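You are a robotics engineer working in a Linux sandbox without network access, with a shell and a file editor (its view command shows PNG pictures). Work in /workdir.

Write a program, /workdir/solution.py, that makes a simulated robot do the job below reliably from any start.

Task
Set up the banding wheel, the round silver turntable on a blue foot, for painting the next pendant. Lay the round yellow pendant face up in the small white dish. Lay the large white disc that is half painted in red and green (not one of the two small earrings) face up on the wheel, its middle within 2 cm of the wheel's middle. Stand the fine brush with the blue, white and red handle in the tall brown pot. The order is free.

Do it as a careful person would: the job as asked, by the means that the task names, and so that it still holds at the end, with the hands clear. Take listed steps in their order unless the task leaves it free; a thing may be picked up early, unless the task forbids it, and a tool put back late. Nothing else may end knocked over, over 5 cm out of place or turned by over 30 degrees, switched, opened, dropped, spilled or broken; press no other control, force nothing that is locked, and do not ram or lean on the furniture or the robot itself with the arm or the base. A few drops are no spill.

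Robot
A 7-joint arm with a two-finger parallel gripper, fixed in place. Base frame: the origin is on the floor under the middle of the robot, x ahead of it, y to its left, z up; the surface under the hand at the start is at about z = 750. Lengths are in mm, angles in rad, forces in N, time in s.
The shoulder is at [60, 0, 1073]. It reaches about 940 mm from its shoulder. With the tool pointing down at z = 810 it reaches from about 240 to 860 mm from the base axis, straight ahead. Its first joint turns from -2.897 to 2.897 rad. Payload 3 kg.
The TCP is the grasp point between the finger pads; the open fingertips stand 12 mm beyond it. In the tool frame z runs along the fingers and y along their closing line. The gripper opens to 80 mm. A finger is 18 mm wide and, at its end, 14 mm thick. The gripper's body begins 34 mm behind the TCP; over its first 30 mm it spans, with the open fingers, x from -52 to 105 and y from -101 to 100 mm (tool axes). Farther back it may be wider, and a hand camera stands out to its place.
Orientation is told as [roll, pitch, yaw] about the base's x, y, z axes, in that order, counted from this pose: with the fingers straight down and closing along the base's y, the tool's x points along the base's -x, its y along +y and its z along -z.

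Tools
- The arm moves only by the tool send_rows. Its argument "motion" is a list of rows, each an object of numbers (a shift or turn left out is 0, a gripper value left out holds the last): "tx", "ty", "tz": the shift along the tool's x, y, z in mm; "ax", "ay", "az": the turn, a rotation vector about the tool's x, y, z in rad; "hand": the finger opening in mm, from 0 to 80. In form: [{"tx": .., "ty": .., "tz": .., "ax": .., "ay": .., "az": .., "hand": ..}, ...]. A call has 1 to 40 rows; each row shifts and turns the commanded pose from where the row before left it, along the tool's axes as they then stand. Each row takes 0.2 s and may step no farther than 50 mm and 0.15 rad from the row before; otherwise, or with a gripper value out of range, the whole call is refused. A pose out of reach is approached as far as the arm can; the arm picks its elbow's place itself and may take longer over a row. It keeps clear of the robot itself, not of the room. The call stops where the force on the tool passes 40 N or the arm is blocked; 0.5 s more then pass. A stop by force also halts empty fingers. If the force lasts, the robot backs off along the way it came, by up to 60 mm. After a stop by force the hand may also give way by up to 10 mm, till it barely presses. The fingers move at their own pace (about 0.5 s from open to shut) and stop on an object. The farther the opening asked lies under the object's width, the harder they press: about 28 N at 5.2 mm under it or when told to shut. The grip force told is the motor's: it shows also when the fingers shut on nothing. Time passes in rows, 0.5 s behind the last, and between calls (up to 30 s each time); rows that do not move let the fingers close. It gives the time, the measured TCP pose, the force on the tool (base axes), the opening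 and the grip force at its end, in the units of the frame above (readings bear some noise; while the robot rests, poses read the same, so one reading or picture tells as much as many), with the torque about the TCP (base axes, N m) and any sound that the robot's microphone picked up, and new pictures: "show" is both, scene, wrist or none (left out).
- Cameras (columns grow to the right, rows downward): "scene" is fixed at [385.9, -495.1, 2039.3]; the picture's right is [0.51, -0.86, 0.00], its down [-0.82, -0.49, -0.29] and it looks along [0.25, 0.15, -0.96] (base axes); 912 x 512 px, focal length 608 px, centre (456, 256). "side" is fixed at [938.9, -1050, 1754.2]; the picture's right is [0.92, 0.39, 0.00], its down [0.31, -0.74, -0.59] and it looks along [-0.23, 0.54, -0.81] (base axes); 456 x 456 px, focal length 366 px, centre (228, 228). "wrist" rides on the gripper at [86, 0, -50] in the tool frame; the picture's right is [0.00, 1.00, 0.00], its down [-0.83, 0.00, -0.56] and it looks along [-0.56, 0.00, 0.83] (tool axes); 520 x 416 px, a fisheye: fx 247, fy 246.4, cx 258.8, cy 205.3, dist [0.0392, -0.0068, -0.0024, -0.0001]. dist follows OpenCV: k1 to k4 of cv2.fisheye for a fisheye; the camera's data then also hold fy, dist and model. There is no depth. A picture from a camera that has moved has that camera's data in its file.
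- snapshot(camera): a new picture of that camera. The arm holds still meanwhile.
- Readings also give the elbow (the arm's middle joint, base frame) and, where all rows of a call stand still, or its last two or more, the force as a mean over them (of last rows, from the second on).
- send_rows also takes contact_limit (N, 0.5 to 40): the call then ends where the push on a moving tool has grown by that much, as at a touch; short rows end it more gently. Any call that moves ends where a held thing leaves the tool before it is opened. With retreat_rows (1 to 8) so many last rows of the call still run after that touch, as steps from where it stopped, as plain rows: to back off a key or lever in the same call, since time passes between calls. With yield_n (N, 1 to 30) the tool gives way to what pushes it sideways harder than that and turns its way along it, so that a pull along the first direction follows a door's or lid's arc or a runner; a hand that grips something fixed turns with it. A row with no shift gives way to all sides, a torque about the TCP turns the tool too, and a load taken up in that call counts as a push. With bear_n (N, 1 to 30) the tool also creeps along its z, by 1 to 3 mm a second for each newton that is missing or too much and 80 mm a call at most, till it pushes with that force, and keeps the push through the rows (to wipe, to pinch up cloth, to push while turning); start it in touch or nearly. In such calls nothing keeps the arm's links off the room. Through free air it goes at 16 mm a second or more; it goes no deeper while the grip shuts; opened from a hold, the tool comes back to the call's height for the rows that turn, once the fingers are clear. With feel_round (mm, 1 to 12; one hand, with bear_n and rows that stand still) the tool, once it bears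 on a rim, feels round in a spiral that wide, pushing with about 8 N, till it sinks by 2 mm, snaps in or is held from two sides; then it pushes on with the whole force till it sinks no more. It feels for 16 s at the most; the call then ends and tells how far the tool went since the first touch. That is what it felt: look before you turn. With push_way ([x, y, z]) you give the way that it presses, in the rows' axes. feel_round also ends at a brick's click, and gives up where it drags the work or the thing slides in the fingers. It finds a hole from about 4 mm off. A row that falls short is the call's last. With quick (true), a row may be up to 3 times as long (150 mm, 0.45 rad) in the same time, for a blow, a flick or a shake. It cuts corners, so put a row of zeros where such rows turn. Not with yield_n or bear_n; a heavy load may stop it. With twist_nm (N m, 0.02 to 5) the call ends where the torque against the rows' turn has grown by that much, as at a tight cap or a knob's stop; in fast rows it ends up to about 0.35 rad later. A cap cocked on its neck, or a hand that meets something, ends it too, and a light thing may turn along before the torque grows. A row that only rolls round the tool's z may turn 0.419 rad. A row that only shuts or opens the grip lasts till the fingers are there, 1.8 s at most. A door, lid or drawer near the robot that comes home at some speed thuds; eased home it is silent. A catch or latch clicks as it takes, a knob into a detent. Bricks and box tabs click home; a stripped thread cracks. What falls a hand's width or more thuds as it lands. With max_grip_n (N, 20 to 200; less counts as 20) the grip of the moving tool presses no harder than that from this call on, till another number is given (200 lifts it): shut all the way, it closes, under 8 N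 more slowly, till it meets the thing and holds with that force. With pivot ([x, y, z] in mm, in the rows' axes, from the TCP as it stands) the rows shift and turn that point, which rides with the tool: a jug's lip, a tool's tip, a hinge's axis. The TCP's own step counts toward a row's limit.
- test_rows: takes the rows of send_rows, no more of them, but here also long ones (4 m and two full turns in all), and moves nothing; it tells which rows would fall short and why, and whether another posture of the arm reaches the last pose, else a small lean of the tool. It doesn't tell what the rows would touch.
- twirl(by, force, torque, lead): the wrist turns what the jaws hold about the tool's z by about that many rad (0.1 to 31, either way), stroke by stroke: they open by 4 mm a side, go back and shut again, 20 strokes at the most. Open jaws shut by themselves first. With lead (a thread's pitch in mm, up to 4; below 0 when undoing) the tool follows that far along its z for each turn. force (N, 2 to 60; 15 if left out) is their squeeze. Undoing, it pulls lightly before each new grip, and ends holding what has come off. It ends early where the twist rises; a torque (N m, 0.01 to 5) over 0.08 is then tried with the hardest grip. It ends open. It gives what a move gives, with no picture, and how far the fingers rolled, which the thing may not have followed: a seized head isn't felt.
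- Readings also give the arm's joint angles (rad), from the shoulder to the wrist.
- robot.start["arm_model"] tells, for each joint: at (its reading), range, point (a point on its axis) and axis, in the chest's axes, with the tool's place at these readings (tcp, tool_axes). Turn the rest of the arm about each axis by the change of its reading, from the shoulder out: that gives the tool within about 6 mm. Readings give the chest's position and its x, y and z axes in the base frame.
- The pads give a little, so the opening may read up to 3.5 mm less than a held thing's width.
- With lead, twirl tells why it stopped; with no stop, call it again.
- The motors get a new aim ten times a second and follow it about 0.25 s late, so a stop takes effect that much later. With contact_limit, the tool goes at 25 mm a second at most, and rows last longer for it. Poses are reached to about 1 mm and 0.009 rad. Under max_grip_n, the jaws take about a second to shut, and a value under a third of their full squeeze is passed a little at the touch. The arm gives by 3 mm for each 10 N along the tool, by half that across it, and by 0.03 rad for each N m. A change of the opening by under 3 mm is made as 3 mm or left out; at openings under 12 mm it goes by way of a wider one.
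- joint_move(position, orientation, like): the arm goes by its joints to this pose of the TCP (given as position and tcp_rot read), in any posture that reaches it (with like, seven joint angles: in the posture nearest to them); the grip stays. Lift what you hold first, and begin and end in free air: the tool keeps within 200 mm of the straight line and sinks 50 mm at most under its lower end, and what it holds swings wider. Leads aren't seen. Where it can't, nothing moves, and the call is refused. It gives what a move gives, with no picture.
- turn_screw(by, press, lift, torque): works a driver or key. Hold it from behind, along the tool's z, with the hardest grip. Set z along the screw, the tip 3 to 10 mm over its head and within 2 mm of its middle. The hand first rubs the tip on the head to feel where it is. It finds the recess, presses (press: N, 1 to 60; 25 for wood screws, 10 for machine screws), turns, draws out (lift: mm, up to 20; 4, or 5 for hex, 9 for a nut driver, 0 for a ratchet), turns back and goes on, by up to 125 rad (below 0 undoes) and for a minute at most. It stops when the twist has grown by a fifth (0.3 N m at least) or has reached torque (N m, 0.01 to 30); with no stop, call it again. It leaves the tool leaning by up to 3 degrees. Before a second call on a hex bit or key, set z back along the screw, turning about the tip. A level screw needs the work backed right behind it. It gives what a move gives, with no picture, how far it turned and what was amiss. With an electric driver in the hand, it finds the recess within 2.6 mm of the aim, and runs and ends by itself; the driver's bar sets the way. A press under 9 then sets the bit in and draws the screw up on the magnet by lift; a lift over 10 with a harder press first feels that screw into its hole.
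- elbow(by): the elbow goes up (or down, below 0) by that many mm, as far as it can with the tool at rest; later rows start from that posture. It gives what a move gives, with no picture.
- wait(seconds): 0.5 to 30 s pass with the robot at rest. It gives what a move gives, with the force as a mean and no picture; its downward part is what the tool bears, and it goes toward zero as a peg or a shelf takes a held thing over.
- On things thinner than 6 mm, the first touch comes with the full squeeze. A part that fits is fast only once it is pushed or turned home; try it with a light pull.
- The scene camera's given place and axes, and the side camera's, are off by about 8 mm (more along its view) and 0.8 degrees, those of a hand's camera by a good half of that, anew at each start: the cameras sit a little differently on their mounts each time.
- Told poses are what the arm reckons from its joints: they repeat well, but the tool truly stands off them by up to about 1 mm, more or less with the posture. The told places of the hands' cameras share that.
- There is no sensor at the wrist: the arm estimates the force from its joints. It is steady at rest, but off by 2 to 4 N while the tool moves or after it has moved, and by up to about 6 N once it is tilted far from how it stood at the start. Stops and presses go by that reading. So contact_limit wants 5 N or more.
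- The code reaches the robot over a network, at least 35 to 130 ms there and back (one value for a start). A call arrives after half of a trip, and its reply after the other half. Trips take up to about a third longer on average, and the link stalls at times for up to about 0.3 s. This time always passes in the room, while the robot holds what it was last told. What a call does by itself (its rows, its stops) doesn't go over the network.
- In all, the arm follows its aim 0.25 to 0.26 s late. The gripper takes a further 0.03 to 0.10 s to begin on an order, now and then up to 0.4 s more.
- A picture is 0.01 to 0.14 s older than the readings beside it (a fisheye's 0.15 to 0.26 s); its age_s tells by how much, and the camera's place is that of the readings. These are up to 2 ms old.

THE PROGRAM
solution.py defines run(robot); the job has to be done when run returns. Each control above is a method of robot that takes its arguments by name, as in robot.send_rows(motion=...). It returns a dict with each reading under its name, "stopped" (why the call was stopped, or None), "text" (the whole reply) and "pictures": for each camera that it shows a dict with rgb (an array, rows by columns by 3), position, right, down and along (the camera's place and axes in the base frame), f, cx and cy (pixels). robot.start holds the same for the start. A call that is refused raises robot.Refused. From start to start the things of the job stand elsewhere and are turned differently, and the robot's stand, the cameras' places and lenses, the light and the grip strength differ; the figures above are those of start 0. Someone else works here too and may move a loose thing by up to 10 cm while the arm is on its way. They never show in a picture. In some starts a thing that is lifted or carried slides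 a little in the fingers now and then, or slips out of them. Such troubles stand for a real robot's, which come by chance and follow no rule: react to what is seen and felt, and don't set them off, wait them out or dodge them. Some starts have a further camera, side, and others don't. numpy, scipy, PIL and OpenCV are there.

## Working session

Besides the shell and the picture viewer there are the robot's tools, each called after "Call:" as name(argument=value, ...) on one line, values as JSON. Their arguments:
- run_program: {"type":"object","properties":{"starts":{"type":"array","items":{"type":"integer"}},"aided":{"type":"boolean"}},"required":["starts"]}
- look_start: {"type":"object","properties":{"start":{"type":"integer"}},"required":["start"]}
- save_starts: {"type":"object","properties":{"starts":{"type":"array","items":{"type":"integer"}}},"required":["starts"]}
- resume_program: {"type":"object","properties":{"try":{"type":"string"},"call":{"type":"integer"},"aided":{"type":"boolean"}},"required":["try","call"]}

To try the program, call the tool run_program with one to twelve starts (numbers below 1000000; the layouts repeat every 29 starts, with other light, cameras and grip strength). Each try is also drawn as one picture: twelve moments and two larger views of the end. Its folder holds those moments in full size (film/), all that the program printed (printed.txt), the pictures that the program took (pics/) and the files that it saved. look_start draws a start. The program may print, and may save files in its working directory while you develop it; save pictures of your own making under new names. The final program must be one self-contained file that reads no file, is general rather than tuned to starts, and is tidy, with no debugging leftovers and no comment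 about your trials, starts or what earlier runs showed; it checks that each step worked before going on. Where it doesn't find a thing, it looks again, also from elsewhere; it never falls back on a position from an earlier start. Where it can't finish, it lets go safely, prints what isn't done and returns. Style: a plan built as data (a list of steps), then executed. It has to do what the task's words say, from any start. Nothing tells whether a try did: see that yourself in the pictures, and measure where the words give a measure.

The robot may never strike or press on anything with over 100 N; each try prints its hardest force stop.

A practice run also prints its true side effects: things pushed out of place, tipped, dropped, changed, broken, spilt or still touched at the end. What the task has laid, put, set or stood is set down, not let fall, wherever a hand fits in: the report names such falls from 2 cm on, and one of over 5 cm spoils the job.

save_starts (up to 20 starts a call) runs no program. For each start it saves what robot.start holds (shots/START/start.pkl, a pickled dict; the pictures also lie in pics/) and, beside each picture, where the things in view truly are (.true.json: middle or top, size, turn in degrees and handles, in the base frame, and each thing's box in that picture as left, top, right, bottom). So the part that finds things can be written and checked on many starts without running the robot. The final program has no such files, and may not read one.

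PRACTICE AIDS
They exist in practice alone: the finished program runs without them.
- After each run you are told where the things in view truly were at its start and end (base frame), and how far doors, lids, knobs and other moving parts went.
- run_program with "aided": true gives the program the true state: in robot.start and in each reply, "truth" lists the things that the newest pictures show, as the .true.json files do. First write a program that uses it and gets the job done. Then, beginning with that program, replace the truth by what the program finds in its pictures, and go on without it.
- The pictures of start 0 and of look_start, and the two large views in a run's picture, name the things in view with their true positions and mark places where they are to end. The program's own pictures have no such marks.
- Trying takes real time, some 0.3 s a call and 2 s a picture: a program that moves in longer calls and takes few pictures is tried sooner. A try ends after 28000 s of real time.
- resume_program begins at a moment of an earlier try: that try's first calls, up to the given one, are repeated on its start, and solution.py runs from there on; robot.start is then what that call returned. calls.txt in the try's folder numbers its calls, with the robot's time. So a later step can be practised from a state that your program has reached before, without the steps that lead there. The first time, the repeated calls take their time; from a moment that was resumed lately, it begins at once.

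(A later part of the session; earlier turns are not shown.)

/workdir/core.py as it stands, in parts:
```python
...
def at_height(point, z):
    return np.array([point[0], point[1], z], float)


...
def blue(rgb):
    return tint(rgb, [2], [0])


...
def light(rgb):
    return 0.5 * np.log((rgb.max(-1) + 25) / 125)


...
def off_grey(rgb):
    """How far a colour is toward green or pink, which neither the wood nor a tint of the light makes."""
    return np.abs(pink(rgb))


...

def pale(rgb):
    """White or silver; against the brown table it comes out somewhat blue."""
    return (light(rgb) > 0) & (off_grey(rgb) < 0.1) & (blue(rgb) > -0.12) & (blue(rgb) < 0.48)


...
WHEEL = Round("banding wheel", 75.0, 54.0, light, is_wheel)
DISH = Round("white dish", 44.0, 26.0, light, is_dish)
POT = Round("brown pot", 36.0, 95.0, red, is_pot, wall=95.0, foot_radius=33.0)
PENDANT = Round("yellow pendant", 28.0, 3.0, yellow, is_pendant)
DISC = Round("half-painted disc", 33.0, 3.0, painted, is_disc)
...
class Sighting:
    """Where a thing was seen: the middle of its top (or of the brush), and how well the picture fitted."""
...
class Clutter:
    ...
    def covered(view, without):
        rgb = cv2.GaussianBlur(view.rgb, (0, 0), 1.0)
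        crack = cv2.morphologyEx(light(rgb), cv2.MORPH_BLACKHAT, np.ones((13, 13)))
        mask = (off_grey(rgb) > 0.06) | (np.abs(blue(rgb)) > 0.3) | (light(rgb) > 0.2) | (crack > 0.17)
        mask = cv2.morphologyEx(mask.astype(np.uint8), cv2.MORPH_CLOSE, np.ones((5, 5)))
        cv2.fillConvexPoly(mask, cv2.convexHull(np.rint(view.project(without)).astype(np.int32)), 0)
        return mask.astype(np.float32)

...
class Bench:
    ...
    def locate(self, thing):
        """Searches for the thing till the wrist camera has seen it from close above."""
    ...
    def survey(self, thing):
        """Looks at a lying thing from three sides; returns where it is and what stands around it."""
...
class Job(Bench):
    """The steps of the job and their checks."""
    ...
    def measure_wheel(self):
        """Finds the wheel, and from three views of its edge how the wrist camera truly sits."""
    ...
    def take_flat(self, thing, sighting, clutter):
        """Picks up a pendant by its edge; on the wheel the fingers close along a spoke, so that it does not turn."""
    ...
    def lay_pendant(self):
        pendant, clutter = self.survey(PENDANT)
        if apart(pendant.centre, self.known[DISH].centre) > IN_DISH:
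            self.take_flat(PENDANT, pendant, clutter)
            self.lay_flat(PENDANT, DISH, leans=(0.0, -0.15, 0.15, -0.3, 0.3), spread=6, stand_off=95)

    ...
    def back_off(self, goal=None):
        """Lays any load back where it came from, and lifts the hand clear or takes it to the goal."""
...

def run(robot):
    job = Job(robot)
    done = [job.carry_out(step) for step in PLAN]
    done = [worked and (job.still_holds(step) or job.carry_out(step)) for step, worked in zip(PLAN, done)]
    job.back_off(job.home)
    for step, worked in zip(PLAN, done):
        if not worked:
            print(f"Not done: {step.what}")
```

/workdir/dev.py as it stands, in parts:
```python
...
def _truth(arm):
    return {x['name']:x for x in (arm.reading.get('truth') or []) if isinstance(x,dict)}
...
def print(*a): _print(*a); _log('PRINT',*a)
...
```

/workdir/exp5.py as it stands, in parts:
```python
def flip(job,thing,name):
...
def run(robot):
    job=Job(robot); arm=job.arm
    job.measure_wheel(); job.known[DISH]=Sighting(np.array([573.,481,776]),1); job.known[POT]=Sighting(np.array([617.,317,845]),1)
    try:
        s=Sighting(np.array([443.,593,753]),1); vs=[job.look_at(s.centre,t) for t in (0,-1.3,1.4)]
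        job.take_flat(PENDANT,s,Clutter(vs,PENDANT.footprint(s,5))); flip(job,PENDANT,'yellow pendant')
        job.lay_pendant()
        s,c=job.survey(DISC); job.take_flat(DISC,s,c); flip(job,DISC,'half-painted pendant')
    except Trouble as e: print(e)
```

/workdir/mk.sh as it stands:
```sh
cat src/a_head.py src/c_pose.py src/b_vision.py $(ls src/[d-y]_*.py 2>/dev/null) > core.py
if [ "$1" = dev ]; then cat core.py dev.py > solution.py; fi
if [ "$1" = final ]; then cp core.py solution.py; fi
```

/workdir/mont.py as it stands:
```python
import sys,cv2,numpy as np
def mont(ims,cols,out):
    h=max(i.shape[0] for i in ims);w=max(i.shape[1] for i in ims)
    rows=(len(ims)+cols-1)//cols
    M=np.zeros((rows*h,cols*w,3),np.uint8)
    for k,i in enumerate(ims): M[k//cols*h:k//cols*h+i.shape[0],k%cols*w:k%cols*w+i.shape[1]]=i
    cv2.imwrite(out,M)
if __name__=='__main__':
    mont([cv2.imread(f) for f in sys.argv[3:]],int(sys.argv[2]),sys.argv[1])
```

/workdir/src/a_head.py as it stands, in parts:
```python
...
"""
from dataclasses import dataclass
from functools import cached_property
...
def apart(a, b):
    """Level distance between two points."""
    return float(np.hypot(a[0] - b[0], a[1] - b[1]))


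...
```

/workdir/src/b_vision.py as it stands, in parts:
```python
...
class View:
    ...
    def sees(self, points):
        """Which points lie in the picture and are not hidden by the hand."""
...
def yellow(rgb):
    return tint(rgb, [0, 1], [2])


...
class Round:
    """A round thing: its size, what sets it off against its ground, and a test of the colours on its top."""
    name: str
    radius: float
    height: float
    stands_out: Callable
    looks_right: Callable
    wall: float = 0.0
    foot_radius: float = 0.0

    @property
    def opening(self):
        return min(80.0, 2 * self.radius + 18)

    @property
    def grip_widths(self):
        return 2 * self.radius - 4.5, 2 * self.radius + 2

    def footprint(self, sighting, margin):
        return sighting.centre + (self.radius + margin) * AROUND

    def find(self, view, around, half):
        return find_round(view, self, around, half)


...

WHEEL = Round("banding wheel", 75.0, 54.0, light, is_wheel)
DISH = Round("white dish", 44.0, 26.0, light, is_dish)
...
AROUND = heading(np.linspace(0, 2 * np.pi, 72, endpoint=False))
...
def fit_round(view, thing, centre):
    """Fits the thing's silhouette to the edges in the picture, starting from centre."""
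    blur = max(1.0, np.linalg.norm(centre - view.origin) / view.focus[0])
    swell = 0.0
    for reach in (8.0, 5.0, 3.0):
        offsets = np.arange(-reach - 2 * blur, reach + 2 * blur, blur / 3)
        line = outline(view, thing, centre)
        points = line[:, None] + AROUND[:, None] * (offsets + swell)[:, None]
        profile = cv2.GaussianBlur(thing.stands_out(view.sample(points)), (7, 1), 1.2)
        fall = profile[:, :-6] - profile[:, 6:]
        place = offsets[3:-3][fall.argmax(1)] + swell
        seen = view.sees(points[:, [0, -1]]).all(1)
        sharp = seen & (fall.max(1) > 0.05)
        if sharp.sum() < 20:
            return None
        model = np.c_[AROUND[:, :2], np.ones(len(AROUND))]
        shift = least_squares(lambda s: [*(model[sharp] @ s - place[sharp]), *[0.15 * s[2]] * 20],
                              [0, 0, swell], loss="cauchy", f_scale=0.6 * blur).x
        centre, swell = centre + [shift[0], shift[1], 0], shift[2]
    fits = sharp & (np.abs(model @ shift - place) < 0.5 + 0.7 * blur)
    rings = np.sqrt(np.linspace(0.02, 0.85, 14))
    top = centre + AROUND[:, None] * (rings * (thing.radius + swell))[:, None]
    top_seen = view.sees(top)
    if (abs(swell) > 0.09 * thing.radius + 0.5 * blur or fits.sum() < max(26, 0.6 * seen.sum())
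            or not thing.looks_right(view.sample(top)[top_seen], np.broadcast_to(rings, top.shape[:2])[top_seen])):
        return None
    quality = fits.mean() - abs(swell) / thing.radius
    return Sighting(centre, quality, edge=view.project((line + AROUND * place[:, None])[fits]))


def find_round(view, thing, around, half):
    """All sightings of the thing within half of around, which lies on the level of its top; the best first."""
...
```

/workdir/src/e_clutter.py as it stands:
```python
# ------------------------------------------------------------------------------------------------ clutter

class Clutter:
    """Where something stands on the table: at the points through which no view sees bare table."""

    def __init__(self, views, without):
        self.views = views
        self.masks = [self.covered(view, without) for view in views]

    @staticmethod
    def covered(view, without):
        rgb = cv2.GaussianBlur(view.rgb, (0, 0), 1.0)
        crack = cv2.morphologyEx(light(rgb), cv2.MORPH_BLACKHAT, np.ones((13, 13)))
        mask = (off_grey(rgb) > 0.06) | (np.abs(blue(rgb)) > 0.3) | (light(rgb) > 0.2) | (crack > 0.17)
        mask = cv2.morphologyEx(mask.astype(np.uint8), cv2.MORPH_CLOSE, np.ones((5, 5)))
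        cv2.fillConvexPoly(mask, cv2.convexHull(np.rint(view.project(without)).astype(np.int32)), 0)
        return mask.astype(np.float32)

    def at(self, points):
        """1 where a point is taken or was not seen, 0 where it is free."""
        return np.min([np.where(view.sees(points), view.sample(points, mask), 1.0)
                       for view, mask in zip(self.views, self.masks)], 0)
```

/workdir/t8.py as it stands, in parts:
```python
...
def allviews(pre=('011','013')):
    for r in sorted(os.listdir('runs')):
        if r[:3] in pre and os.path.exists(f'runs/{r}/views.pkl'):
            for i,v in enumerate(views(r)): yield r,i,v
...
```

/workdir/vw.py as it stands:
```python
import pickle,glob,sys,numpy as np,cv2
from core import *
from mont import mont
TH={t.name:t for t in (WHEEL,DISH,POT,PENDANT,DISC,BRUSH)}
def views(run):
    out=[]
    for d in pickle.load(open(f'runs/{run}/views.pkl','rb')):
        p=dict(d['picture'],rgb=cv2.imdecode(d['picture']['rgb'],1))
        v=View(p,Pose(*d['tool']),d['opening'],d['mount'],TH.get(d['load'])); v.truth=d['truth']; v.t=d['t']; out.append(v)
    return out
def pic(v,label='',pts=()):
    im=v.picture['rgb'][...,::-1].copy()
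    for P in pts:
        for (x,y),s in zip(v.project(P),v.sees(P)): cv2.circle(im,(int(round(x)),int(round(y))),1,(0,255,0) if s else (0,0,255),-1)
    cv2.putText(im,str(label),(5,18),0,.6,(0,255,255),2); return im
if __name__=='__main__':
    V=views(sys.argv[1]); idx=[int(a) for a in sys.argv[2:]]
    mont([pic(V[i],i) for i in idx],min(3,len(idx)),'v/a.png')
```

View /workdir/v/a.png

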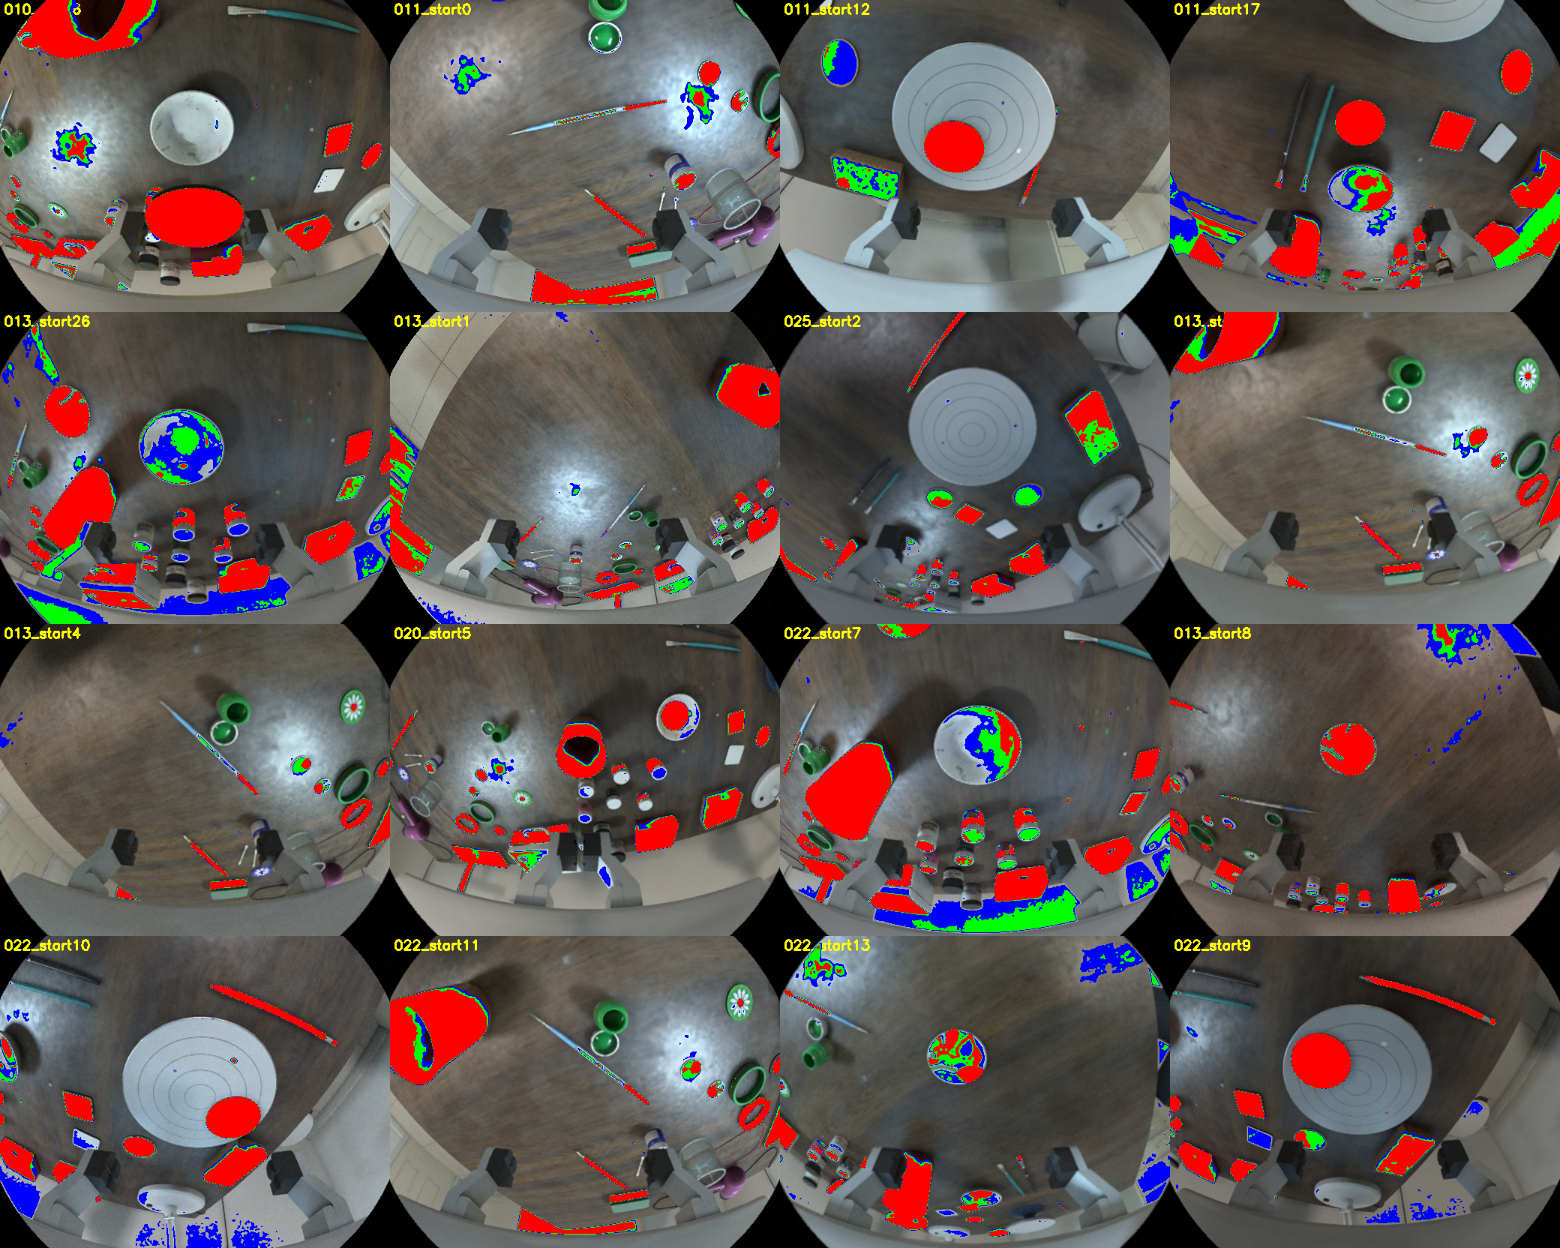

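```bash
cd /workdir && python3 - <<'E'
s=open('src/b_vision.py').read()
s=s.replace('''def pale(rgb):''','''def tan(rgb):
    """Bare light wood, as of the blanks and of the pendants' backs."""
    return light(rgb) - blue(rgb)


def pale(rgb):''')
open('src/b_vision.py','w').write(s)
s=open('src/e_clutter.py').read()
s=s.replace("""        mask = (off_grey(rgb) > 0.06) | (np.abs(blue(rgb)) > 0.3) | (light(rgb) > 0.2) | (crack > 0.17)
""","""        mask = ((off_grey(rgb) > 0.06) | (np.abs(blue(rgb)) > 0.3) | (light(rgb) > 0.2) | (tan(rgb) > 0.24)
                | (crack > 0.17))
""")
open('src/e_clutter.py','w').write(s)
s=open('exp5.py').read()
s=s.replace("job.measure_wheel(); job.known[DISH]","job.known[WHEEL]=Sighting(np.array([297.,665,804]),1); job.measure_wheel(); job.known[DISH]")
open('exp5.py','w').write(s)
E
sh mk.sh; cat core.py exp5.py dev.py > solution.py
```

```text
(no output)
```

Call:
resume_program(try="runs/022_start2", call=24, aided=true)

```text
start 2: the program ran to its end; ended at 96 s after 21 calls; force stops 0; side effects: ring pendant tipped; ring pendant was dropped, not set down; picture: runs/026_start2/film.png
truly, at the start (base frame, mm): yellow pendant middle [296.0, 694.0, 805.0], turned 73.0 degrees; mixing dish middle [573.0, 481.0, 763.0], turned -29.0 degrees; half-painted pendant middle [646.0, 161.0, 751.0], turned 151.0 degrees; banding wheel top top [297.0, 665.0, 804.0], turned -45.0 degrees; fine paint brush middle [782.0, 188.0, 753.0], turned 162.0 degrees; brush pot middle [617.0, 317.0, 797.0], turned 6.0 degrees; bangle stand middle [1275.0, 247.0, 865.0], turned 143.0 degrees; flat paint brush middle [403.0, 453.0, 754.0], turned -53.0 degrees; resin brush middle [426.0, 476.0, 753.0], turned -49.0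 degrees
truly, at the end (base frame, mm): yellow pendant middle [415.0, 600.0, 751.0], turned 44.0 degrees; mixing dish middle [573.0, 481.0, 763.0], turned -29.0 degrees; half-painted pendant middle [646.0, 161.0, 751.0], turned 151.0 degrees; banding wheel top top [297.0, 665.0, 804.0], turned -47.0 degrees; fine paint brush middle [782.0, 188.0, 753.0], turned 162.0 degrees; brush pot middle [617.0, 317.0, 797.0], turned 6.0 degrees; bangle stand middle [1275.0, 247.0, 865.0], turned 143.0 degrees; banding wheel middle [297.0, 665.0, 798.0], turned to -1.7 degrees (shut 0.0, open 360.0); square pendant blank middle [488.0, 643.0, 752.0], turned -39.0 degrees; banding wheel base middle [297.0, 665.0, 768.0], turned -45.0 degrees; resin brush middle [426.0, 476.0, 753.0], turned -49.0 degrees; flat paint brush middle [403.0, 453.0, 754.0], turned -53.0 degrees; round pendant blank middle [445.0, 757.0, 751.0], turned -30.0 degrees; square pendant blank middle [541.0, 711.0, 752.0], turned -54.0 degrees; pencil middle [184.0, 636.0, 754.0], turned -41.0 degrees; sanding block middle [311.0, 849.0, 765.0], turned 39.0 degrees
truly, parts that move: banding wheel turns from 0 (shut) to 360 (open) degrees: -1.7 at the start, -1.7 to -1.7 on the way, -1.7 at the end
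the yellow pendant left the fingers
```

```bash
cd /workdir && tail -22 runs/026_start2/log.txt; grep -n -i "slip\|left the" runs/022_start2/log.txt | head
```

```text
LOOK 1
  t 62.8 24  [296.8 663.1 895. ] [80.  0.] w 80.0 0.0 F [-1.1, 0.6, 0.0]  
LOOK 2
 fit_mount [array([-4.590e-01,  1.527e+00,  2.163e+00,  1.000e-03,  1.500e-02,
        1.000e-03]), array([296.579, 665.621, 804.   ]), np.float64(0.25)]
  t 67.4 15  [433.  575.5 895.7] [-0. -0.] w 80.0 0.1 F [-0.5, 0.4, 1.6]  
LOOK 3
  t 71.4 13  [431.1 575.7 895. ] [-74.  -0.] w 80.0 0.0 F [-2.1, -0.2, 0.0]  
LOOK 4
  t 77.6 24  [431.5 576.  895.1] [80. -0.] w 80.0 0.0 F [-0.4, 0.3, 0.6]  
LOOK 5
CHOOSE the yellow pendant cost 0.8 rank 0 [443. 593. 762.] [129.   0.] stretch 627 
  t 81.2 9  [442.6 592.3 877.7] [129.   0.] w 80.0 0.1 F [-2.0, -0.2, 1.9]  
  t 82.0 1  [442.5 592.3 877.7] [129.   0.] w 73.9 0.1 F [-2.0, -0.1, 1.9]  
  t 86.0 17 guard [441.9 592.8 797.3] [129.   0.] w 73.9 0.1 F [-0.1, 0.4, 1.2]  
LOOK 6
 spot yellow pendant None
  t 90.3 13 guard [442.4 593.3 762.5] [129.   0.] w 73.9 0.1 F [-0.4, -0.3, -0.3] stopped in row 13: touch  
  t 91.9 3  [442.6 593.1 762.7] [129.   0.] w 54.6 28.1 F [-0.4, -0.3, -0.1]  
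CHOOSE rim cost 0.2 rank 0 [386. 608. 824.] [86. 40.] stretch 630 
  t 95.7 19  [401.6 603.3 881. ] [97. 29.] w 0.0 21.5 F [-1.3, 0.1, 1.5] stopped in row 16: the held thing left the tool; the command 
PRINT the yellow pendant left the fingers29:  t 44.9 18  [402.7 604.3 876.5] [103.  -0.] w 0.0 21.2 F [0.0, 0.6, 1.4] stopped in row 13: the held thing left the tool; the command 
30:PRINT Again (lay the yellow pendant in the dish): the yellow pendant left the fingers
```

```bash
cd /workdir && python3 - <<'E'
s=open('exp5.py').read()
s=s[:s.index('def run(robot)')]+'''def run(robot):
    job=Job(robot); arm=job.arm
    job.measure_wheel(); job.locate(DISH); job.locate(POT)
    for thing,name in ((PENDANT,'yellow pendant'),(DISC,'half-painted pendant')):
      try:
        s,c=job.survey(thing); job.take_flat(thing,s,c); flip(job,thing,name)
        t=_truth(arm)[name]; s=Sighting(at_height(t['centre'],807),1)
        job.take_flat(thing,s,None); flip(job,thing,name)
        if thing is PENDANT: job.lay_pendant()
      except Trouble as e: print(e); job.back_off()
'''
open('exp5.py','w').write(s)
E
cat core.py exp5.py dev.py > solution.py
```

```text
(no output)
```

Call:
run_program(starts=[0,10], aided=true)

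```text
start 0: the program ran to its end; ended at 277 s after 139 calls; force stops 0; side effects: none; picture: runs/027_start0/film.png
truly, at the start (base frame, mm): yellow pendant middle [655.0, 236.0, 805.0], turned 12.0 degrees; mixing dish middle [701.0, -107.0, 763.0], turned 32.0 degrees; half-painted pendant middle [532.0, -430.0, 751.0], turned 31.0 degrees; banding wheel top top [630.0, 210.0, 804.0], turned -90.0 degrees; fine paint brush middle [636.0, -470.0, 753.0], turned 117.0 degrees; brush pot middle [608.0, -334.0, 797.0], turned 69.0 degrees; bangle stand middle [1022.0, -740.0, 865.0], turned -90.0 degrees
truly, at the end (base frame, mm): yellow pendant middle [701.0, -107.0, 755.0], turned -26.0 degrees; mixing dish middle [701.0, -107.0, 763.0], turned 32.0 degrees; half-painted pendant middle [631.0, 210.0, 805.0], turned 150.0 degrees; banding wheel top top [633.0, 214.0, 804.0], turned -94.0 degrees; fine paint brush middle [636.0, -470.0, 753.0], turned 117.0 degrees; brush pot middle [608.0, -334.0, 797.0], turned 69.0 degrees; bangle stand middle [1022.0, -740.0, 865.0], turned -90.0 degrees; banding wheel middle [633.0, 214.0, 798.0], turned to -4.4 degrees (shut 0.0, open 360.0); banding wheel base middle [633.0, 214.0, 768.0], turned -90.0 degrees; pencil middle [530.0, 270.0, 754.0], turned -86.0 degrees; sanding block middle [770.0, 330.0, 765.0], turned -6.0 degrees; round pendant blank middle [800.0, 170.0, 751.0], turned -75.0 degrees; square pendant blank middle [750.0, 60.0, 752.0], turned -84.0 degrees; resin brush middle [588.0, -15.0, 753.0], turned -94.0 degrees; flat paint brush middle [555.0, -15.0, 754.0], turned -98.0 degrees; square pendant blank middle [835.0, 70.0, 752.0], turned -99.0 degrees
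truly, parts that move: banding wheel turns from 0 (shut) to 360 (open) degrees: 0 at the start, -11.2 to 0 on the way, -4.4 at the end
begin 52.9 54.6 [-1.9, -0.1, 1.8] (array([ 4.,  1., 11.]), 40)
True 55.2 54.6 [-0.1, 0.2, -0.8] (array([ 4.,  1., 11.]), 40)
True 57.8 54.6 [-1.3, -2.3, 1.2] (array([ 5.,  0., 11.]), 75)
True 60.9 54.6 [-0.9, -1.0, 2.1] (array([ 6.,  0., 12.]), 131)
True 64.9 54.6 [-0.5, -0.5, 1.7] (array([ 8.,  1., 12.]), 157)
end 79.2 73.5 [0.5, -1.6, 0.3] (array([ 3., -4., 99.]), 180)
begin 100.6 54.6 [0.0, -0.6, 0.4] (array([ 1.,  0., 12.]), 140)
True 102.9 54.6 [-0.1, -1.1, -0.3] (array([ 1.,  0., 11.]), 140)
True 105.5 54.6 [-3.0, -1.9, 0.3] (array([ 2.,  0., 11.]), 99)
True 108.6 54.6 [-0.2, -1.5, -0.6] (array([ 2., -0., 13.]), 41)
True 112.5 54.6 [-2.4, -0.5, 0.7] (array([ 4.,  1., 12.]), 23)
end 126.7 73.5 [-0.6, 0.1, 1.0] (array([-1., -1., 99.]), 0)
begin 202.2 64.7 [-0.5, -0.6, -0.2] (array([-0.,  0., 11.]), 41)
True 204.6 64.7 [-0.5, -1.3, 0.0] (array([ 0.,  1., 11.]), 40)
True 207.5 64.7 [-2.4, -3.0, 0.5] (array([ 1.,  0., 11.]), 85)
True 210.5 64.7 [-1.0, -0.9, 1.1] (array([ 3.,  0., 12.]), 144)
True 214.4 64.7 [0.2, -1.8, 1.2] (array([ 4.,  1., 12.]), 159)
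end 228.7 79.6 [-1.6, -1.6, -1.4] (array([-1., -2., 99.]), 180)
begin 250.2 64.7 [-0.8, -2.1, -0.6] (array([ 1.,  0., 11.]), 140)
True 252.6 64.7 [0.1, -1.1, 0.6] (array([ 1.,  0., 11.]), 140)
True 255.5 64.9 [-2.4, -1.3, 0.1] (array([ 1.,  1., 12.]), 93)
True 258.5 64.9 [-3.3, -0.6, 0.9] (array([ 3.,  0., 12.]), 34)
True 262.4 64.7 [-1.9, -2.3, 0.0] (array([ 4.,  1., 12.]), 21)
end 276.5 79.8 [-0.5, -0.4, 0.0] (array([-0., -2., 99.]), 0)

start 10: the program ran to its end; ended at 275 s after 140 calls; force stops 0; side effects: none; picture: runs/027_start10/film.png
truly, at the start (base frame, mm): yellow pendant middle [311.0, 668.0, 805.0], turned -126.0 degrees; mixing dish middle [583.0, 468.0, 763.0], turned 71.0 degrees; half-painted pendant middle [735.0, 80.0, 751.0], turned -153.0 degrees; banding wheel top top [332.0, 629.0, 804.0], turned -45.0 degrees; fine paint brush middle [818.0, 153.0, 753.0], turned 162.0 degrees; brush pot middle [607.0, 262.0, 797.0], turned -159.0 degrees; bangle stand middle [1341.0, 222.0, 865.0], turned -51.0 degrees
truly, at the end (base frame, mm): yellow pendant middle [583.0, 468.0, 755.0], turned 0.0 degrees; mixing dish middle [583.0, 468.0, 763.0], turned 71.0 degrees; half-painted pendant middle [333.0, 631.0, 805.0], turned -151.0 degrees; banding wheel top top [330.0, 632.0, 804.0], turned -44.0 degrees; fine paint brush middle [818.0, 153.0, 753.0], turned 162.0 degrees; brush pot middle [607.0, 262.0, 797.0], turned -159.0 degrees; bangle stand middle [1341.0, 222.0, 865.0], turned -51.0 degrees; banding wheel middle [330.0, 632.0, 798.0], turned to 0.9 degrees (shut 0.0, open 360.0); banding wheel base middle [330.0, 632.0, 768.0], turned -45.0 degrees; pencil middle [219.0, 601.0, 754.0], turned -41.0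 degrees; sanding block middle [346.0, 813.0, 765.0], turned 39.0 degrees; round pendant blank middle [481.0, 721.0, 751.0], turned -30.0 degrees; square pendant blank middle [523.0, 608.0, 752.0], turned -39.0 degrees; resin brush middle [462.0, 441.0, 753.0], turned -49.0 degrees; flat paint brush middle [438.0, 417.0, 754.0], turned -53.0 degrees; square pendant blank middle [576.0, 675.0, 752.0], turned -54.0 degrees
truly, parts that move: banding wheel turns from 0 (shut) to 360 (open) degrees: 0 at the start, -5.1 to 3.3 on the way, 0.9 at the end
begin 51.6 54.7 [-1.8, 1.5, -0.1] (array([-0.,  1., 11.]), 40)
True 53.9 54.7 [-0.3, -1.0, -1.1] (array([-1., -0., 12.]), 40)
True 56.6 54.7 [1.6, -0.8, -1.9] (array([-0., -0., 12.]), 90)
True 59.7 54.7 [0.3, 0.6, -0.4] (array([ 2., -0., 13.]), 144)
True 63.7 54.7 [-0.2, 0.5, 0.4] (array([ 2.,  0., 11.]), 156)
end 79.6 73.7 [1.2, 0.5, -0.5] (array([ -3.,  -2., 100.]), 180)
begin 98.1 54.3 [0.3, 1.7, 0.0] (array([-0.,  0., 11.]), 140)
True 100.4 54.3 [-0.3, 0.5, 0.5] (array([-0.,  0., 11.]), 140)
True 103.1 54.3 [1.3, 0.0, -0.2] (array([ 0., -0., 12.]), 95)
True 106.2 54.3 [0.3, -0.3, -1.0] (array([ 2., -0., 12.]), 38)
True 110.3 54.3 [0.2, 0.9, 2.0] (array([ 3., -1., 11.]), 26)
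end 125.2 74.5 [0.3, 0.5, -0.9] (array([ -3.,  -2., 100.]), 0)
begin 199.2 64.2 [0.0, 0.7, 0.9] (array([ 1.,  0., 11.]), 40)
True 201.7 64.2 [0.1, 0.6, -0.1] (array([ 1.,  0., 10.]), 41)
True 204.6 64.2 [0.5, -2.0, -0.6] (array([ 2.,  0., 12.]), 85)
True 207.7 64.2 [0.9, -1.3, 1.0] (array([ 3.,  0., 12.]), 142)
True 211.6 64.2 [-0.6, 0.8, 0.6] (array([ 4.,  0., 11.]), 160)
end 226.9 80.2 [-0.6, 0.0, -2.1] (array([-1., -3., 99.]), 180)
begin 245.8 64.2 [0.3, 1.0, 1.1] (array([ 0., -0., 11.]), 140)
True 248.3 64.2 [0.4, 1.2, 0.8] (array([-0.,  0., 11.]), 140)
True 251.2 64.6 [2.7, -1.2, -1.3] (array([ 0.,  0., 11.]), 92)
True 255.0 64.6 [-1.5, -0.1, 2.2] (array([ 2., -0., 12.]), 34)
True 259.6 64.2 [-0.1, 0.1, 1.0] (array([ 2.,  0., 11.]), 20)
end 274.6 80.2 [0.0, 0.5, -1.6] (array([-3., -2., 99.]), 0)
```

```bash
cd /workdir && cat > t16.py <<'E'
from vw import *
from t8 import allviews
ims=[]
for r,i,v in allviews(('027',)):
    for n in ('yellow pendant','half-painted pendant'):
        t=v.truth.get(n)
        if t and t['tilt']>170 and not v.load: ims.append(pic(v,f'{r} {i}'))
print(len(ims)); mont(ims[:12],3,'v/a.png')
E
python3 t16.py
```

```text
12
```

View /workdir/v/a.png

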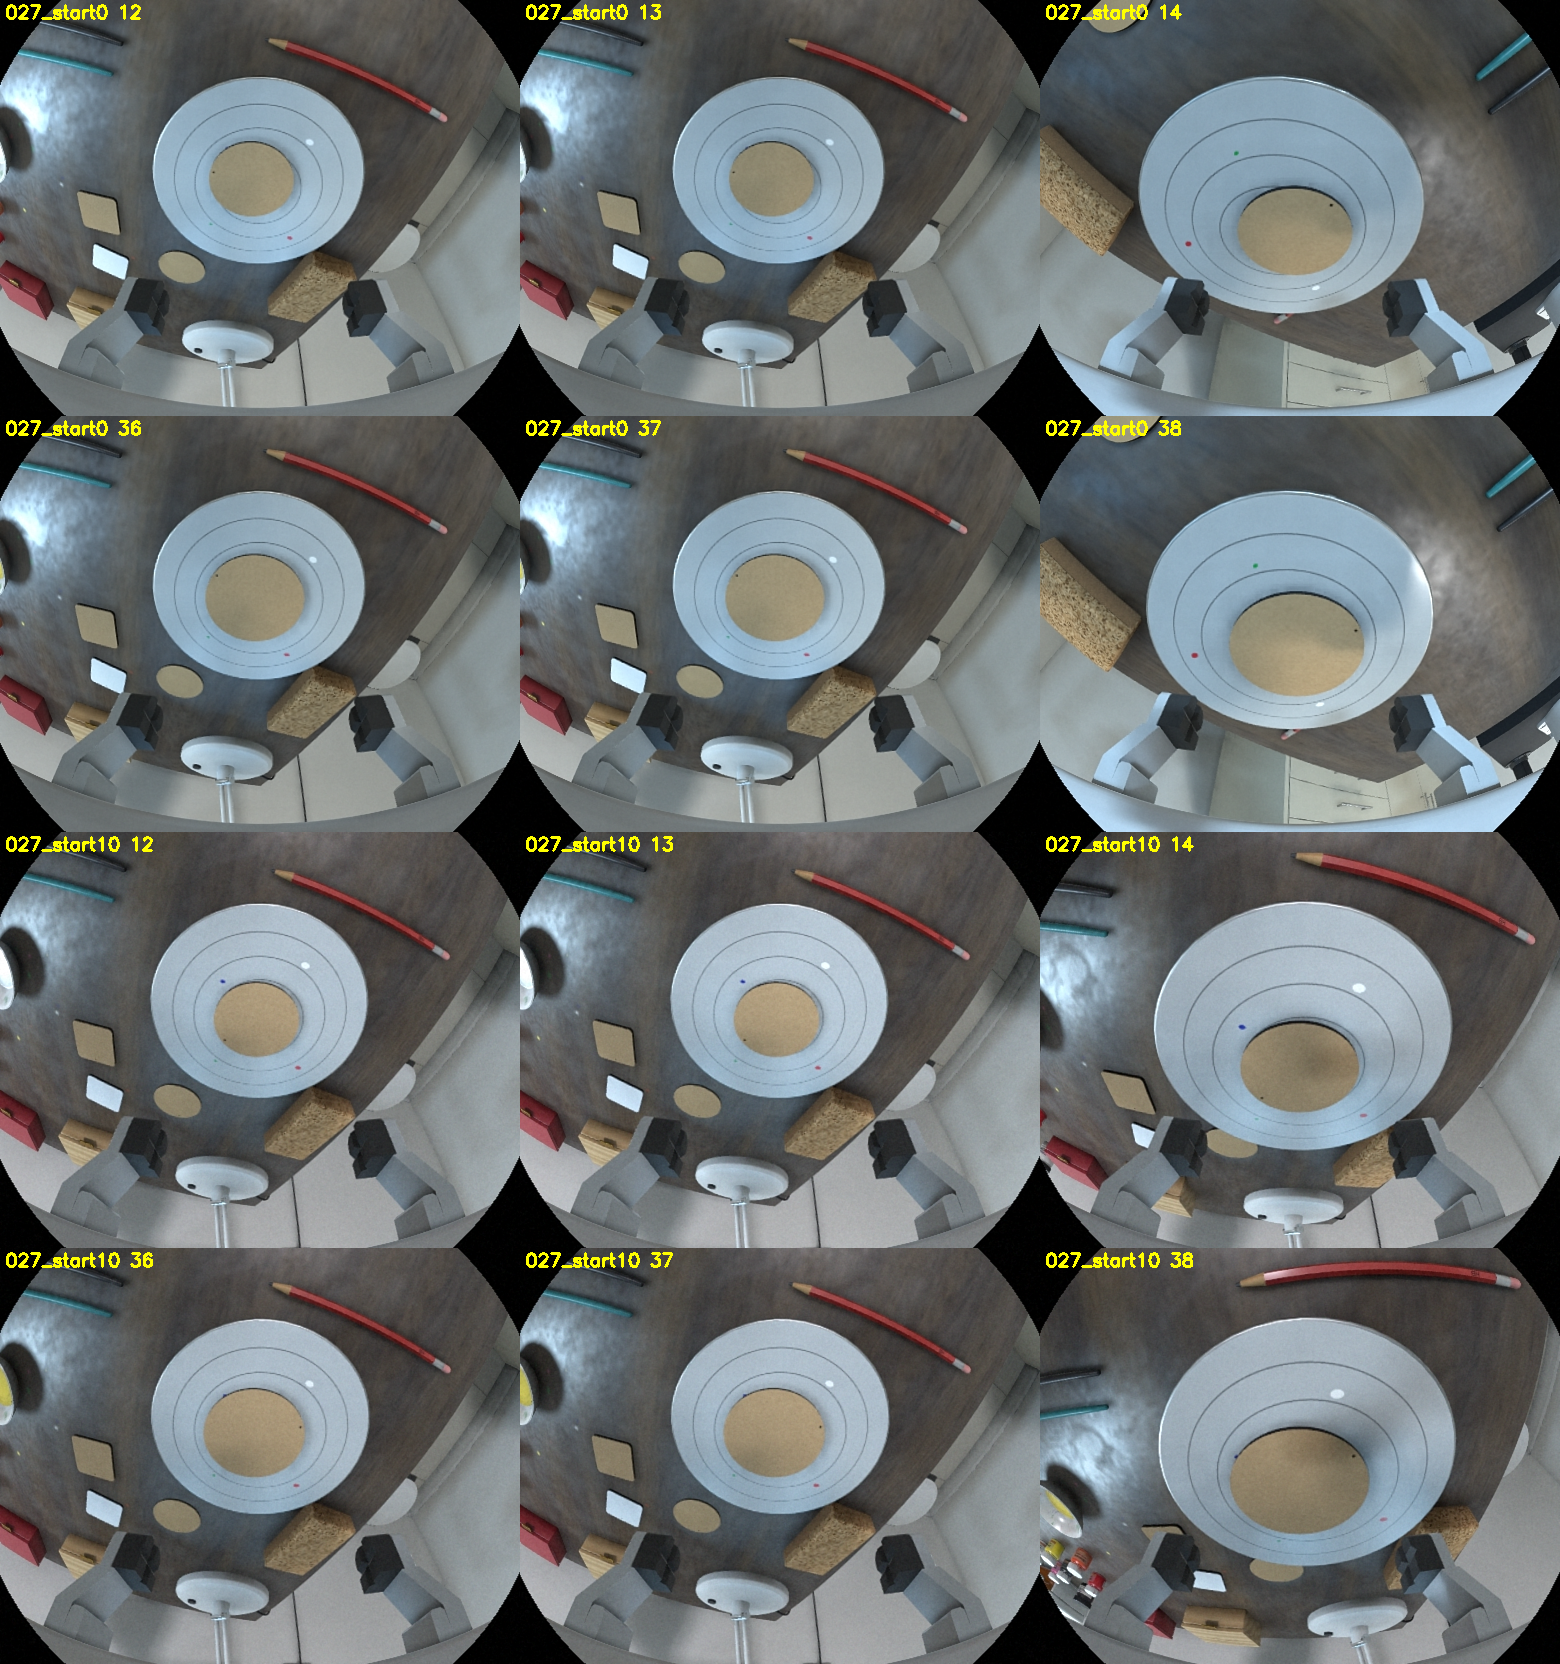

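```bash
cd /workdir && python3 - <<'E'
s=open('src/a_head.py').read()
s=s.replace("from dataclasses import dataclass","from dataclasses import dataclass, replace")
open('src/a_head.py','w').write(s)
s=open('src/b_vision.py').read()
s=s.replace("""    foot_radius: float = 0.0

""","""    foot_radius: float = 0.0
    size_slack: float = 0.09

    @property
    def back(self):
        \"\"\"A pendant lying face down, which only its size tells from the blanks.\"\"\"
        return replace(self, stands_out=tan, looks_right=is_bare, size_slack=0.015)

""")
s=s.replace("abs(swell) > 0.09 * thing.radius + 0.5 * blur or fits","abs(swell) > thing.size_slack * thing.radius + 0.5 * blur or fits")
s=s.replace('''WHEEL = Round(''','''def is_bare(rgb, ring):
    return np.mean((yellow(rgb) > 0.04) & (yellow(rgb) < 0.3) & (off_grey(rgb) < 0.1) & (tan(rgb) > 0.15)) > 0.85


WHEEL = Round(''')
open('src/b_vision.py','w').write(s)
E
sh mk.sh; cat > t16.py <<'E'
from vw import *
from t8 import allviews
import sys
from multiprocessing import Pool
D=[(r,i,v) for r,i,v in allviews(('011','013','022','025','026','027')) if abs(v.tool.tilt)<.7 and not v.load]
def f(k):
    r,i,v=D[k]; out=[]
    for th,n in ((PENDANT,'yellow pendant'),(DISC,'half-painted pendant')):
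        t=v.truth.get(n); c=t and t['tilt']>170 and at_height(t['centre'],t['foot_top_z'][1])
        hit=False
        for lev in (753,807):
            for s in find_round(v,th.back,at_height(v.tool.point,lev),200):
                if t and t['tilt']>170 and abs(c[2]-lev)<3 and apart(s.centre,c)<8: hit=True; out.append(('hit',r,i,n,round(apart(s.centre,c),1),round(s.quality,2),round(apart(v.origin,c))))
                else:
                    w=v.truth.get('banding wheel top top')
                    if lev==753 or (w and apart(w['centre'],s.centre)<75): out.append(('FALSE',r,i,n,np.round(s.centre),round(s.quality,2),[k for k,x in v.truth.items() if apart(x['centre'],s.centre)<25],round(apart(v.origin,s.centre))))
        if t and t['tilt']>170 and not hit: out.append(('miss',r,i,n,round(apart(v.origin,c)),round(v.sees(c+th.radius*AROUND).mean(),2)))
    return out
print(len(D))
R=sum(Pool(8).map(f,range(len(D))),[])
for k in ('hit','miss','FALSE'):
    for x in R:
        if x[0]==k: print(*x)
E
nproc; time python3 t16.py
```

```text
2
713multiprocessing.pool.RemoteTraceback: 
"""
Traceback (most recent call last):
  File "/workdir/t16.py", line 16, in f
    if lev==753 or (w and apart(w['centre'],s.centre)<75): out.append(('FALSE',r,i,n,np.round(s.centre),round(s.quality,2),[k for k,x in v.truth.items() if apart(x['centre'],s.centre)<25],round(apart(v.origin,s.centre))))
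                                                                                                                                                                  ~^^^^^^^^^^
KeyError: 'centre'
"""

The above exception was the direct cause of the following exception:

Traceback (most recent call last):
  File "/workdir/t16.py", line 20, in <module>
    R=sum(Pool(8).map(f,range(len(D))),[])
          ~~~~~~~~~~~^^^^^^^^^^^^^^^^^
KeyError: 'centre'

real	2m48.248s
user	5m22.788s
sys	0m2.516s
```

```bash
cd /workdir && sed -i "s/if apart(x\['centre'\],s.centre)<25/if 'centre' in x and apart(x['centre'],s.centre)<25/; s/w=v.truth.get('banding wheel top top')/w=v.truth.get('banding wheel')/; s/Pool(8)/Pool(2)/" t16.py && time python3 t16.py
```

```text
713
hit 022_start2 7 yellow pendant 1.4 0.98 125
hit 022_start2 13 yellow pendant 1.4 0.98 186
hit 022_start2 14 yellow pendant 1.1 0.97 202
hit 022_start2 15 yellow pendant 1.5 0.75 388
hit 022_start2 20 yellow pendant 0.9 0.99 219
hit 022_start2 26 yellow pendant 1.1 0.98 196
hit 022_start2 27 yellow pendant 0.8 0.98 195
hit 022_start2 28 yellow pendant 1.6 0.78 390
hit 022_start2 33 yellow pendant 1.1 0.99 221
hit 022_start2 39 yellow pendant 1.5 0.98 196
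hit 022_start2 40 yellow pendant 0.8 0.98 196
hit 022_start2 41 yellow pendant 2.1 0.73 389
hit 025_start2 7 yellow pendant 5.8 0.98 244
hit 025_start2 9 yellow pendant 1.4 0.98 106
hit 025_start2 10 yellow pendant 1.8 0.98 94
hit 025_start2 11 yellow pendant 1.1 0.98 92
hit 025_start2 12 yellow pendant 1.8 0.99 85
hit 026_start2 1 yellow pendant 5.8 0.98 245
hit 026_start2 3 yellow pendant 1.6 0.98 106
hit 026_start2 4 yellow pendant 1.8 0.98 95
hit 026_start2 5 yellow pendant 1.3 0.98 91
hit 026_start2 6 yellow pendant 1.7 0.98 85
hit 027_start0 12 yellow pendant 1.0 0.99 79
hit 027_start0 13 yellow pendant 1.0 0.99 79
hit 027_start0 14 yellow pendant 0.1 0.99 81
hit 027_start0 36 half-painted pendant 0.3 0.99 81
hit 027_start0 37 half-painted pendant 0.3 0.99 81
hit 027_start0 38 half-painted pendant 0.5 0.99 80
hit 027_start10 12 yellow pendant 0.7 0.99 81
hit 027_start10 13 yellow pendant 0.6 0.99 81
hit 027_start10 14 yellow pendant 0.8 0.98 78
hit 027_start10 36 half-painted pendant 0.8 0.99 80
hit 027_start10 37 half-painted pendant 0.7 0.99 80
hit 027_start10 38 half-painted pendant 1.5 1.0 78
miss 022_start2 8 yellow pendant 1058 0.0
miss 022_start2 9 yellow pendant 919 0.0
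miss 022_start2 10 yellow pendant 751 0.0
miss 022_start2 11 yellow pendant 560 0.0
miss 022_start2 12 yellow pendant 360 1.0
miss 022_start2 16 yellow pendant 411 0.0
miss 022_start2 17 yellow pendant 561 0.0
miss 022_start2 18 yellow pendant 740 0.0
miss 022_start2 19 yellow pendant 893 0.0
miss 022_start2 21 yellow pendant 1059 0.0
miss 022_start2 22 yellow pendant 919 0.0
miss 022_start2 23 yellow pendant 751 0.0
miss 022_start2 24 yellow pendant 561 0.0
miss 022_start2 25 yellow pendant 360 1.0
miss 022_start2 29 yellow pendant 410 0.0
miss 022_start2 30 yellow pendant 562 0.0
miss 022_start2 31 yellow pendant 739 0.0
miss 022_start2 32 yellow pendant 893 0.0
miss 022_start2 34 yellow pendant 1059 0.0
miss 022_start2 35 yellow pendant 919 0.0
miss 022_start2 36 yellow pendant 750 0.0
miss 022_start2 37 yellow pendant 561 0.0
miss 022_start2 38 yellow pendant 360 1.0
miss 022_start2 42 yellow pendant 410 0.0
miss 022_start2 43 yellow pendant 561 0.0
miss 022_start2 44 yellow pendant 740 0.0
miss 022_start2 45 yellow pendant 894 0.0
miss 022_start2 46 yellow pendant 483 0.0
miss 022_start2 47 yellow pendant 389 0.0
miss 022_start2 48 yellow pendant 556 1.0
miss 022_start2 49 yellow pendant 517 0.0
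miss 022_start2 50 yellow pendant 470 0.0
miss 022_start2 51 yellow pendant 387 0.0
miss 022_start2 52 yellow pendant 555 1.0
miss 022_start2 53 yellow pendant 516 0.0
miss 022_start2 54 yellow pendant 467 0.0
miss 022_start2 55 yellow pendant 386 0.0
miss 022_start2 56 yellow pendant 555 1.0
miss 022_start2 57 yellow pendant 516 0.0
miss 022_start2 58 yellow pendant 467 0.0
miss 022_start2 59 yellow pendant 386 0.0
miss 022_start2 60 yellow pendant 553 1.0
miss 022_start2 61 yellow pendant 515 0.0
miss 022_start2 62 yellow pendant 468 0.0
miss 022_start2 63 yellow pendant 384 0.0
miss 022_start2 64 yellow pendant 552 1.0
miss 022_start2 65 yellow pendant 513 0.0
miss 022_start2 66 yellow pendant 466 0.0
miss 022_start2 67 yellow pendant 384 0.0
miss 022_start2 68 yellow pendant 552 1.0
miss 022_start2 69 yellow pendant 512 0.0
miss 022_start2 70 yellow pendant 465 0.0
miss 022_start2 71 yellow pendant 383 0.0
miss 022_start2 72 yellow pendant 551 1.0
miss 022_start2 73 yellow pendant 513 0.0
miss 022_start2 74 yellow pendant 465 0.0
miss 022_start2 75 yellow pendant 382 0.0
miss 022_start2 76 yellow pendant 549 1.0
miss 022_start2 77 yellow pendant 511 0.0
miss 022_start2 78 yellow pendant 463 0.0
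miss 022_start2 79 yellow pendant 381 0.0
miss 022_start2 80 yellow pendant 548 1.0
miss 022_start2 81 yellow pendant 509 0.0
miss 022_start2 82 yellow pendant 463 0.0
miss 022_start2 83 yellow pendant 381 0.0
miss 022_start2 84 yellow pendant 549 1.0
miss 022_start2 85 yellow pendant 509 0.0
miss 022_start2 86 yellow pendant 463 0.0
miss 022_start2 87 yellow pendant 380 0.0
miss 022_start2 88 yellow pendant 548 1.0
miss 022_start2 89 yellow pendant 509 0.0
miss 022_start2 90 yellow pendant 461 0.0
miss 022_start2 91 yellow pendant 380 0.0
miss 022_start2 92 yellow pendant 547 1.0
miss 022_start2 93 yellow pendant 510 0.0
miss 022_start2 94 yellow pendant 501 0.0
miss 022_start2 95 yellow pendant 433 0.0
miss 022_start2 96 yellow pendant 591 0.32
miss 022_start2 97 yellow pendant 413 0.0
miss 022_start2 101 yellow pendant 332 1.0
miss 022_start2 102 yellow pendant 335 1.0
miss 025_start2 0 yellow pendant 1059 0.0
miss 025_start2 1 yellow pendant 920 0.0
miss 025_start2 2 yellow pendant 752 0.0
miss 025_start2 3 yellow pendant 562 0.0
miss 025_start2 4 yellow pendant 362 1.0
miss 025_start2 5 yellow pendant 186 1.0
miss 025_start2 6 yellow pendant 179 1.0
miss 025_start2 8 yellow pendant 77 0.0
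miss 026_start2 0 yellow pendant 177 1.0
miss 026_start2 2 yellow pendant 77 0.0
FALSE 011_start12 0 yellow pendant [544. 643. 753.] 0.58 [] 228
FALSE 011_start17 31 yellow pendant [559. 573. 753.] 0.67 [] 240
FALSE 013_start2 0 half-painted pendant [453. 764. 753.] 0.64 ['round pendant blank'] 277
FALSE 013_start26 20 yellow pendant [850.  59. 753.] 0.62 [] 244
FALSE 013_start26 34 yellow pendant [850.  59. 753.] 0.65 [] 264
FALSE 013_start26 35 yellow pendant [849.  61. 753.] 0.64 [] 284
FALSE 013_start26 35 yellow pendant [849.  61. 753.] 0.64 [] 284
FALSE 013_start3 0 yellow pendant [519. 604. 753.] 0.6 [] 219
FALSE 013_start4 2 yellow pendant [470. 716. 753.] 0.97 ['round pendant blank'] 155
FALSE 013_start8 5 yellow pendant [753.  57. 753.] 0.6 [] 279
FALSE 013_start8 24 yellow pendant [752.  58. 753.] 0.62 [] 241
FALSE 013_start8 38 yellow pendant [751.  57. 753.] 0.68 [] 260
FALSE 022_start10 0 half-painted pendant [490. 726. 753.] 0.73 ['round pendant blank'] 280
FALSE 022_start10 1 half-painted pendant [486. 726. 753.] 0.97 ['round pendant blank'] 255
FALSE 022_start11 36 yellow pendant [751.  57. 753.] 0.64 [] 262
FALSE 022_start2 0 half-painted pendant [453. 764. 753.] 0.71 ['round pendant blank'] 276
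FALSE 022_start9 18 yellow pendant [751.   7. 753.] 0.62 [] 240
FALSE 025_start2 7 yellow pendant [497. 643. 753.] 0.58 [] 287
FALSE 025_start2 12 half-painted pendant [447. 758. 753.] 0.37 ['round pendant blank'] 239
FALSE 027_start0 1 yellow pendant [752.  60. 753.] 0.62 [] 278
FALSE 027_start10 0 half-painted pendant [490. 726. 753.] 0.73 ['round pendant blank'] 279
FALSE 027_start10 1 half-painted pendant [487. 727. 753.] 0.97 ['round pendant blank'] 256
FALSE 027_start10 29 half-painted pendant [611. 261. 753.] 0.43 ['brush pot'] 279
real	3m39.650s
user	6m56.040s
sys	0m4.346s
```

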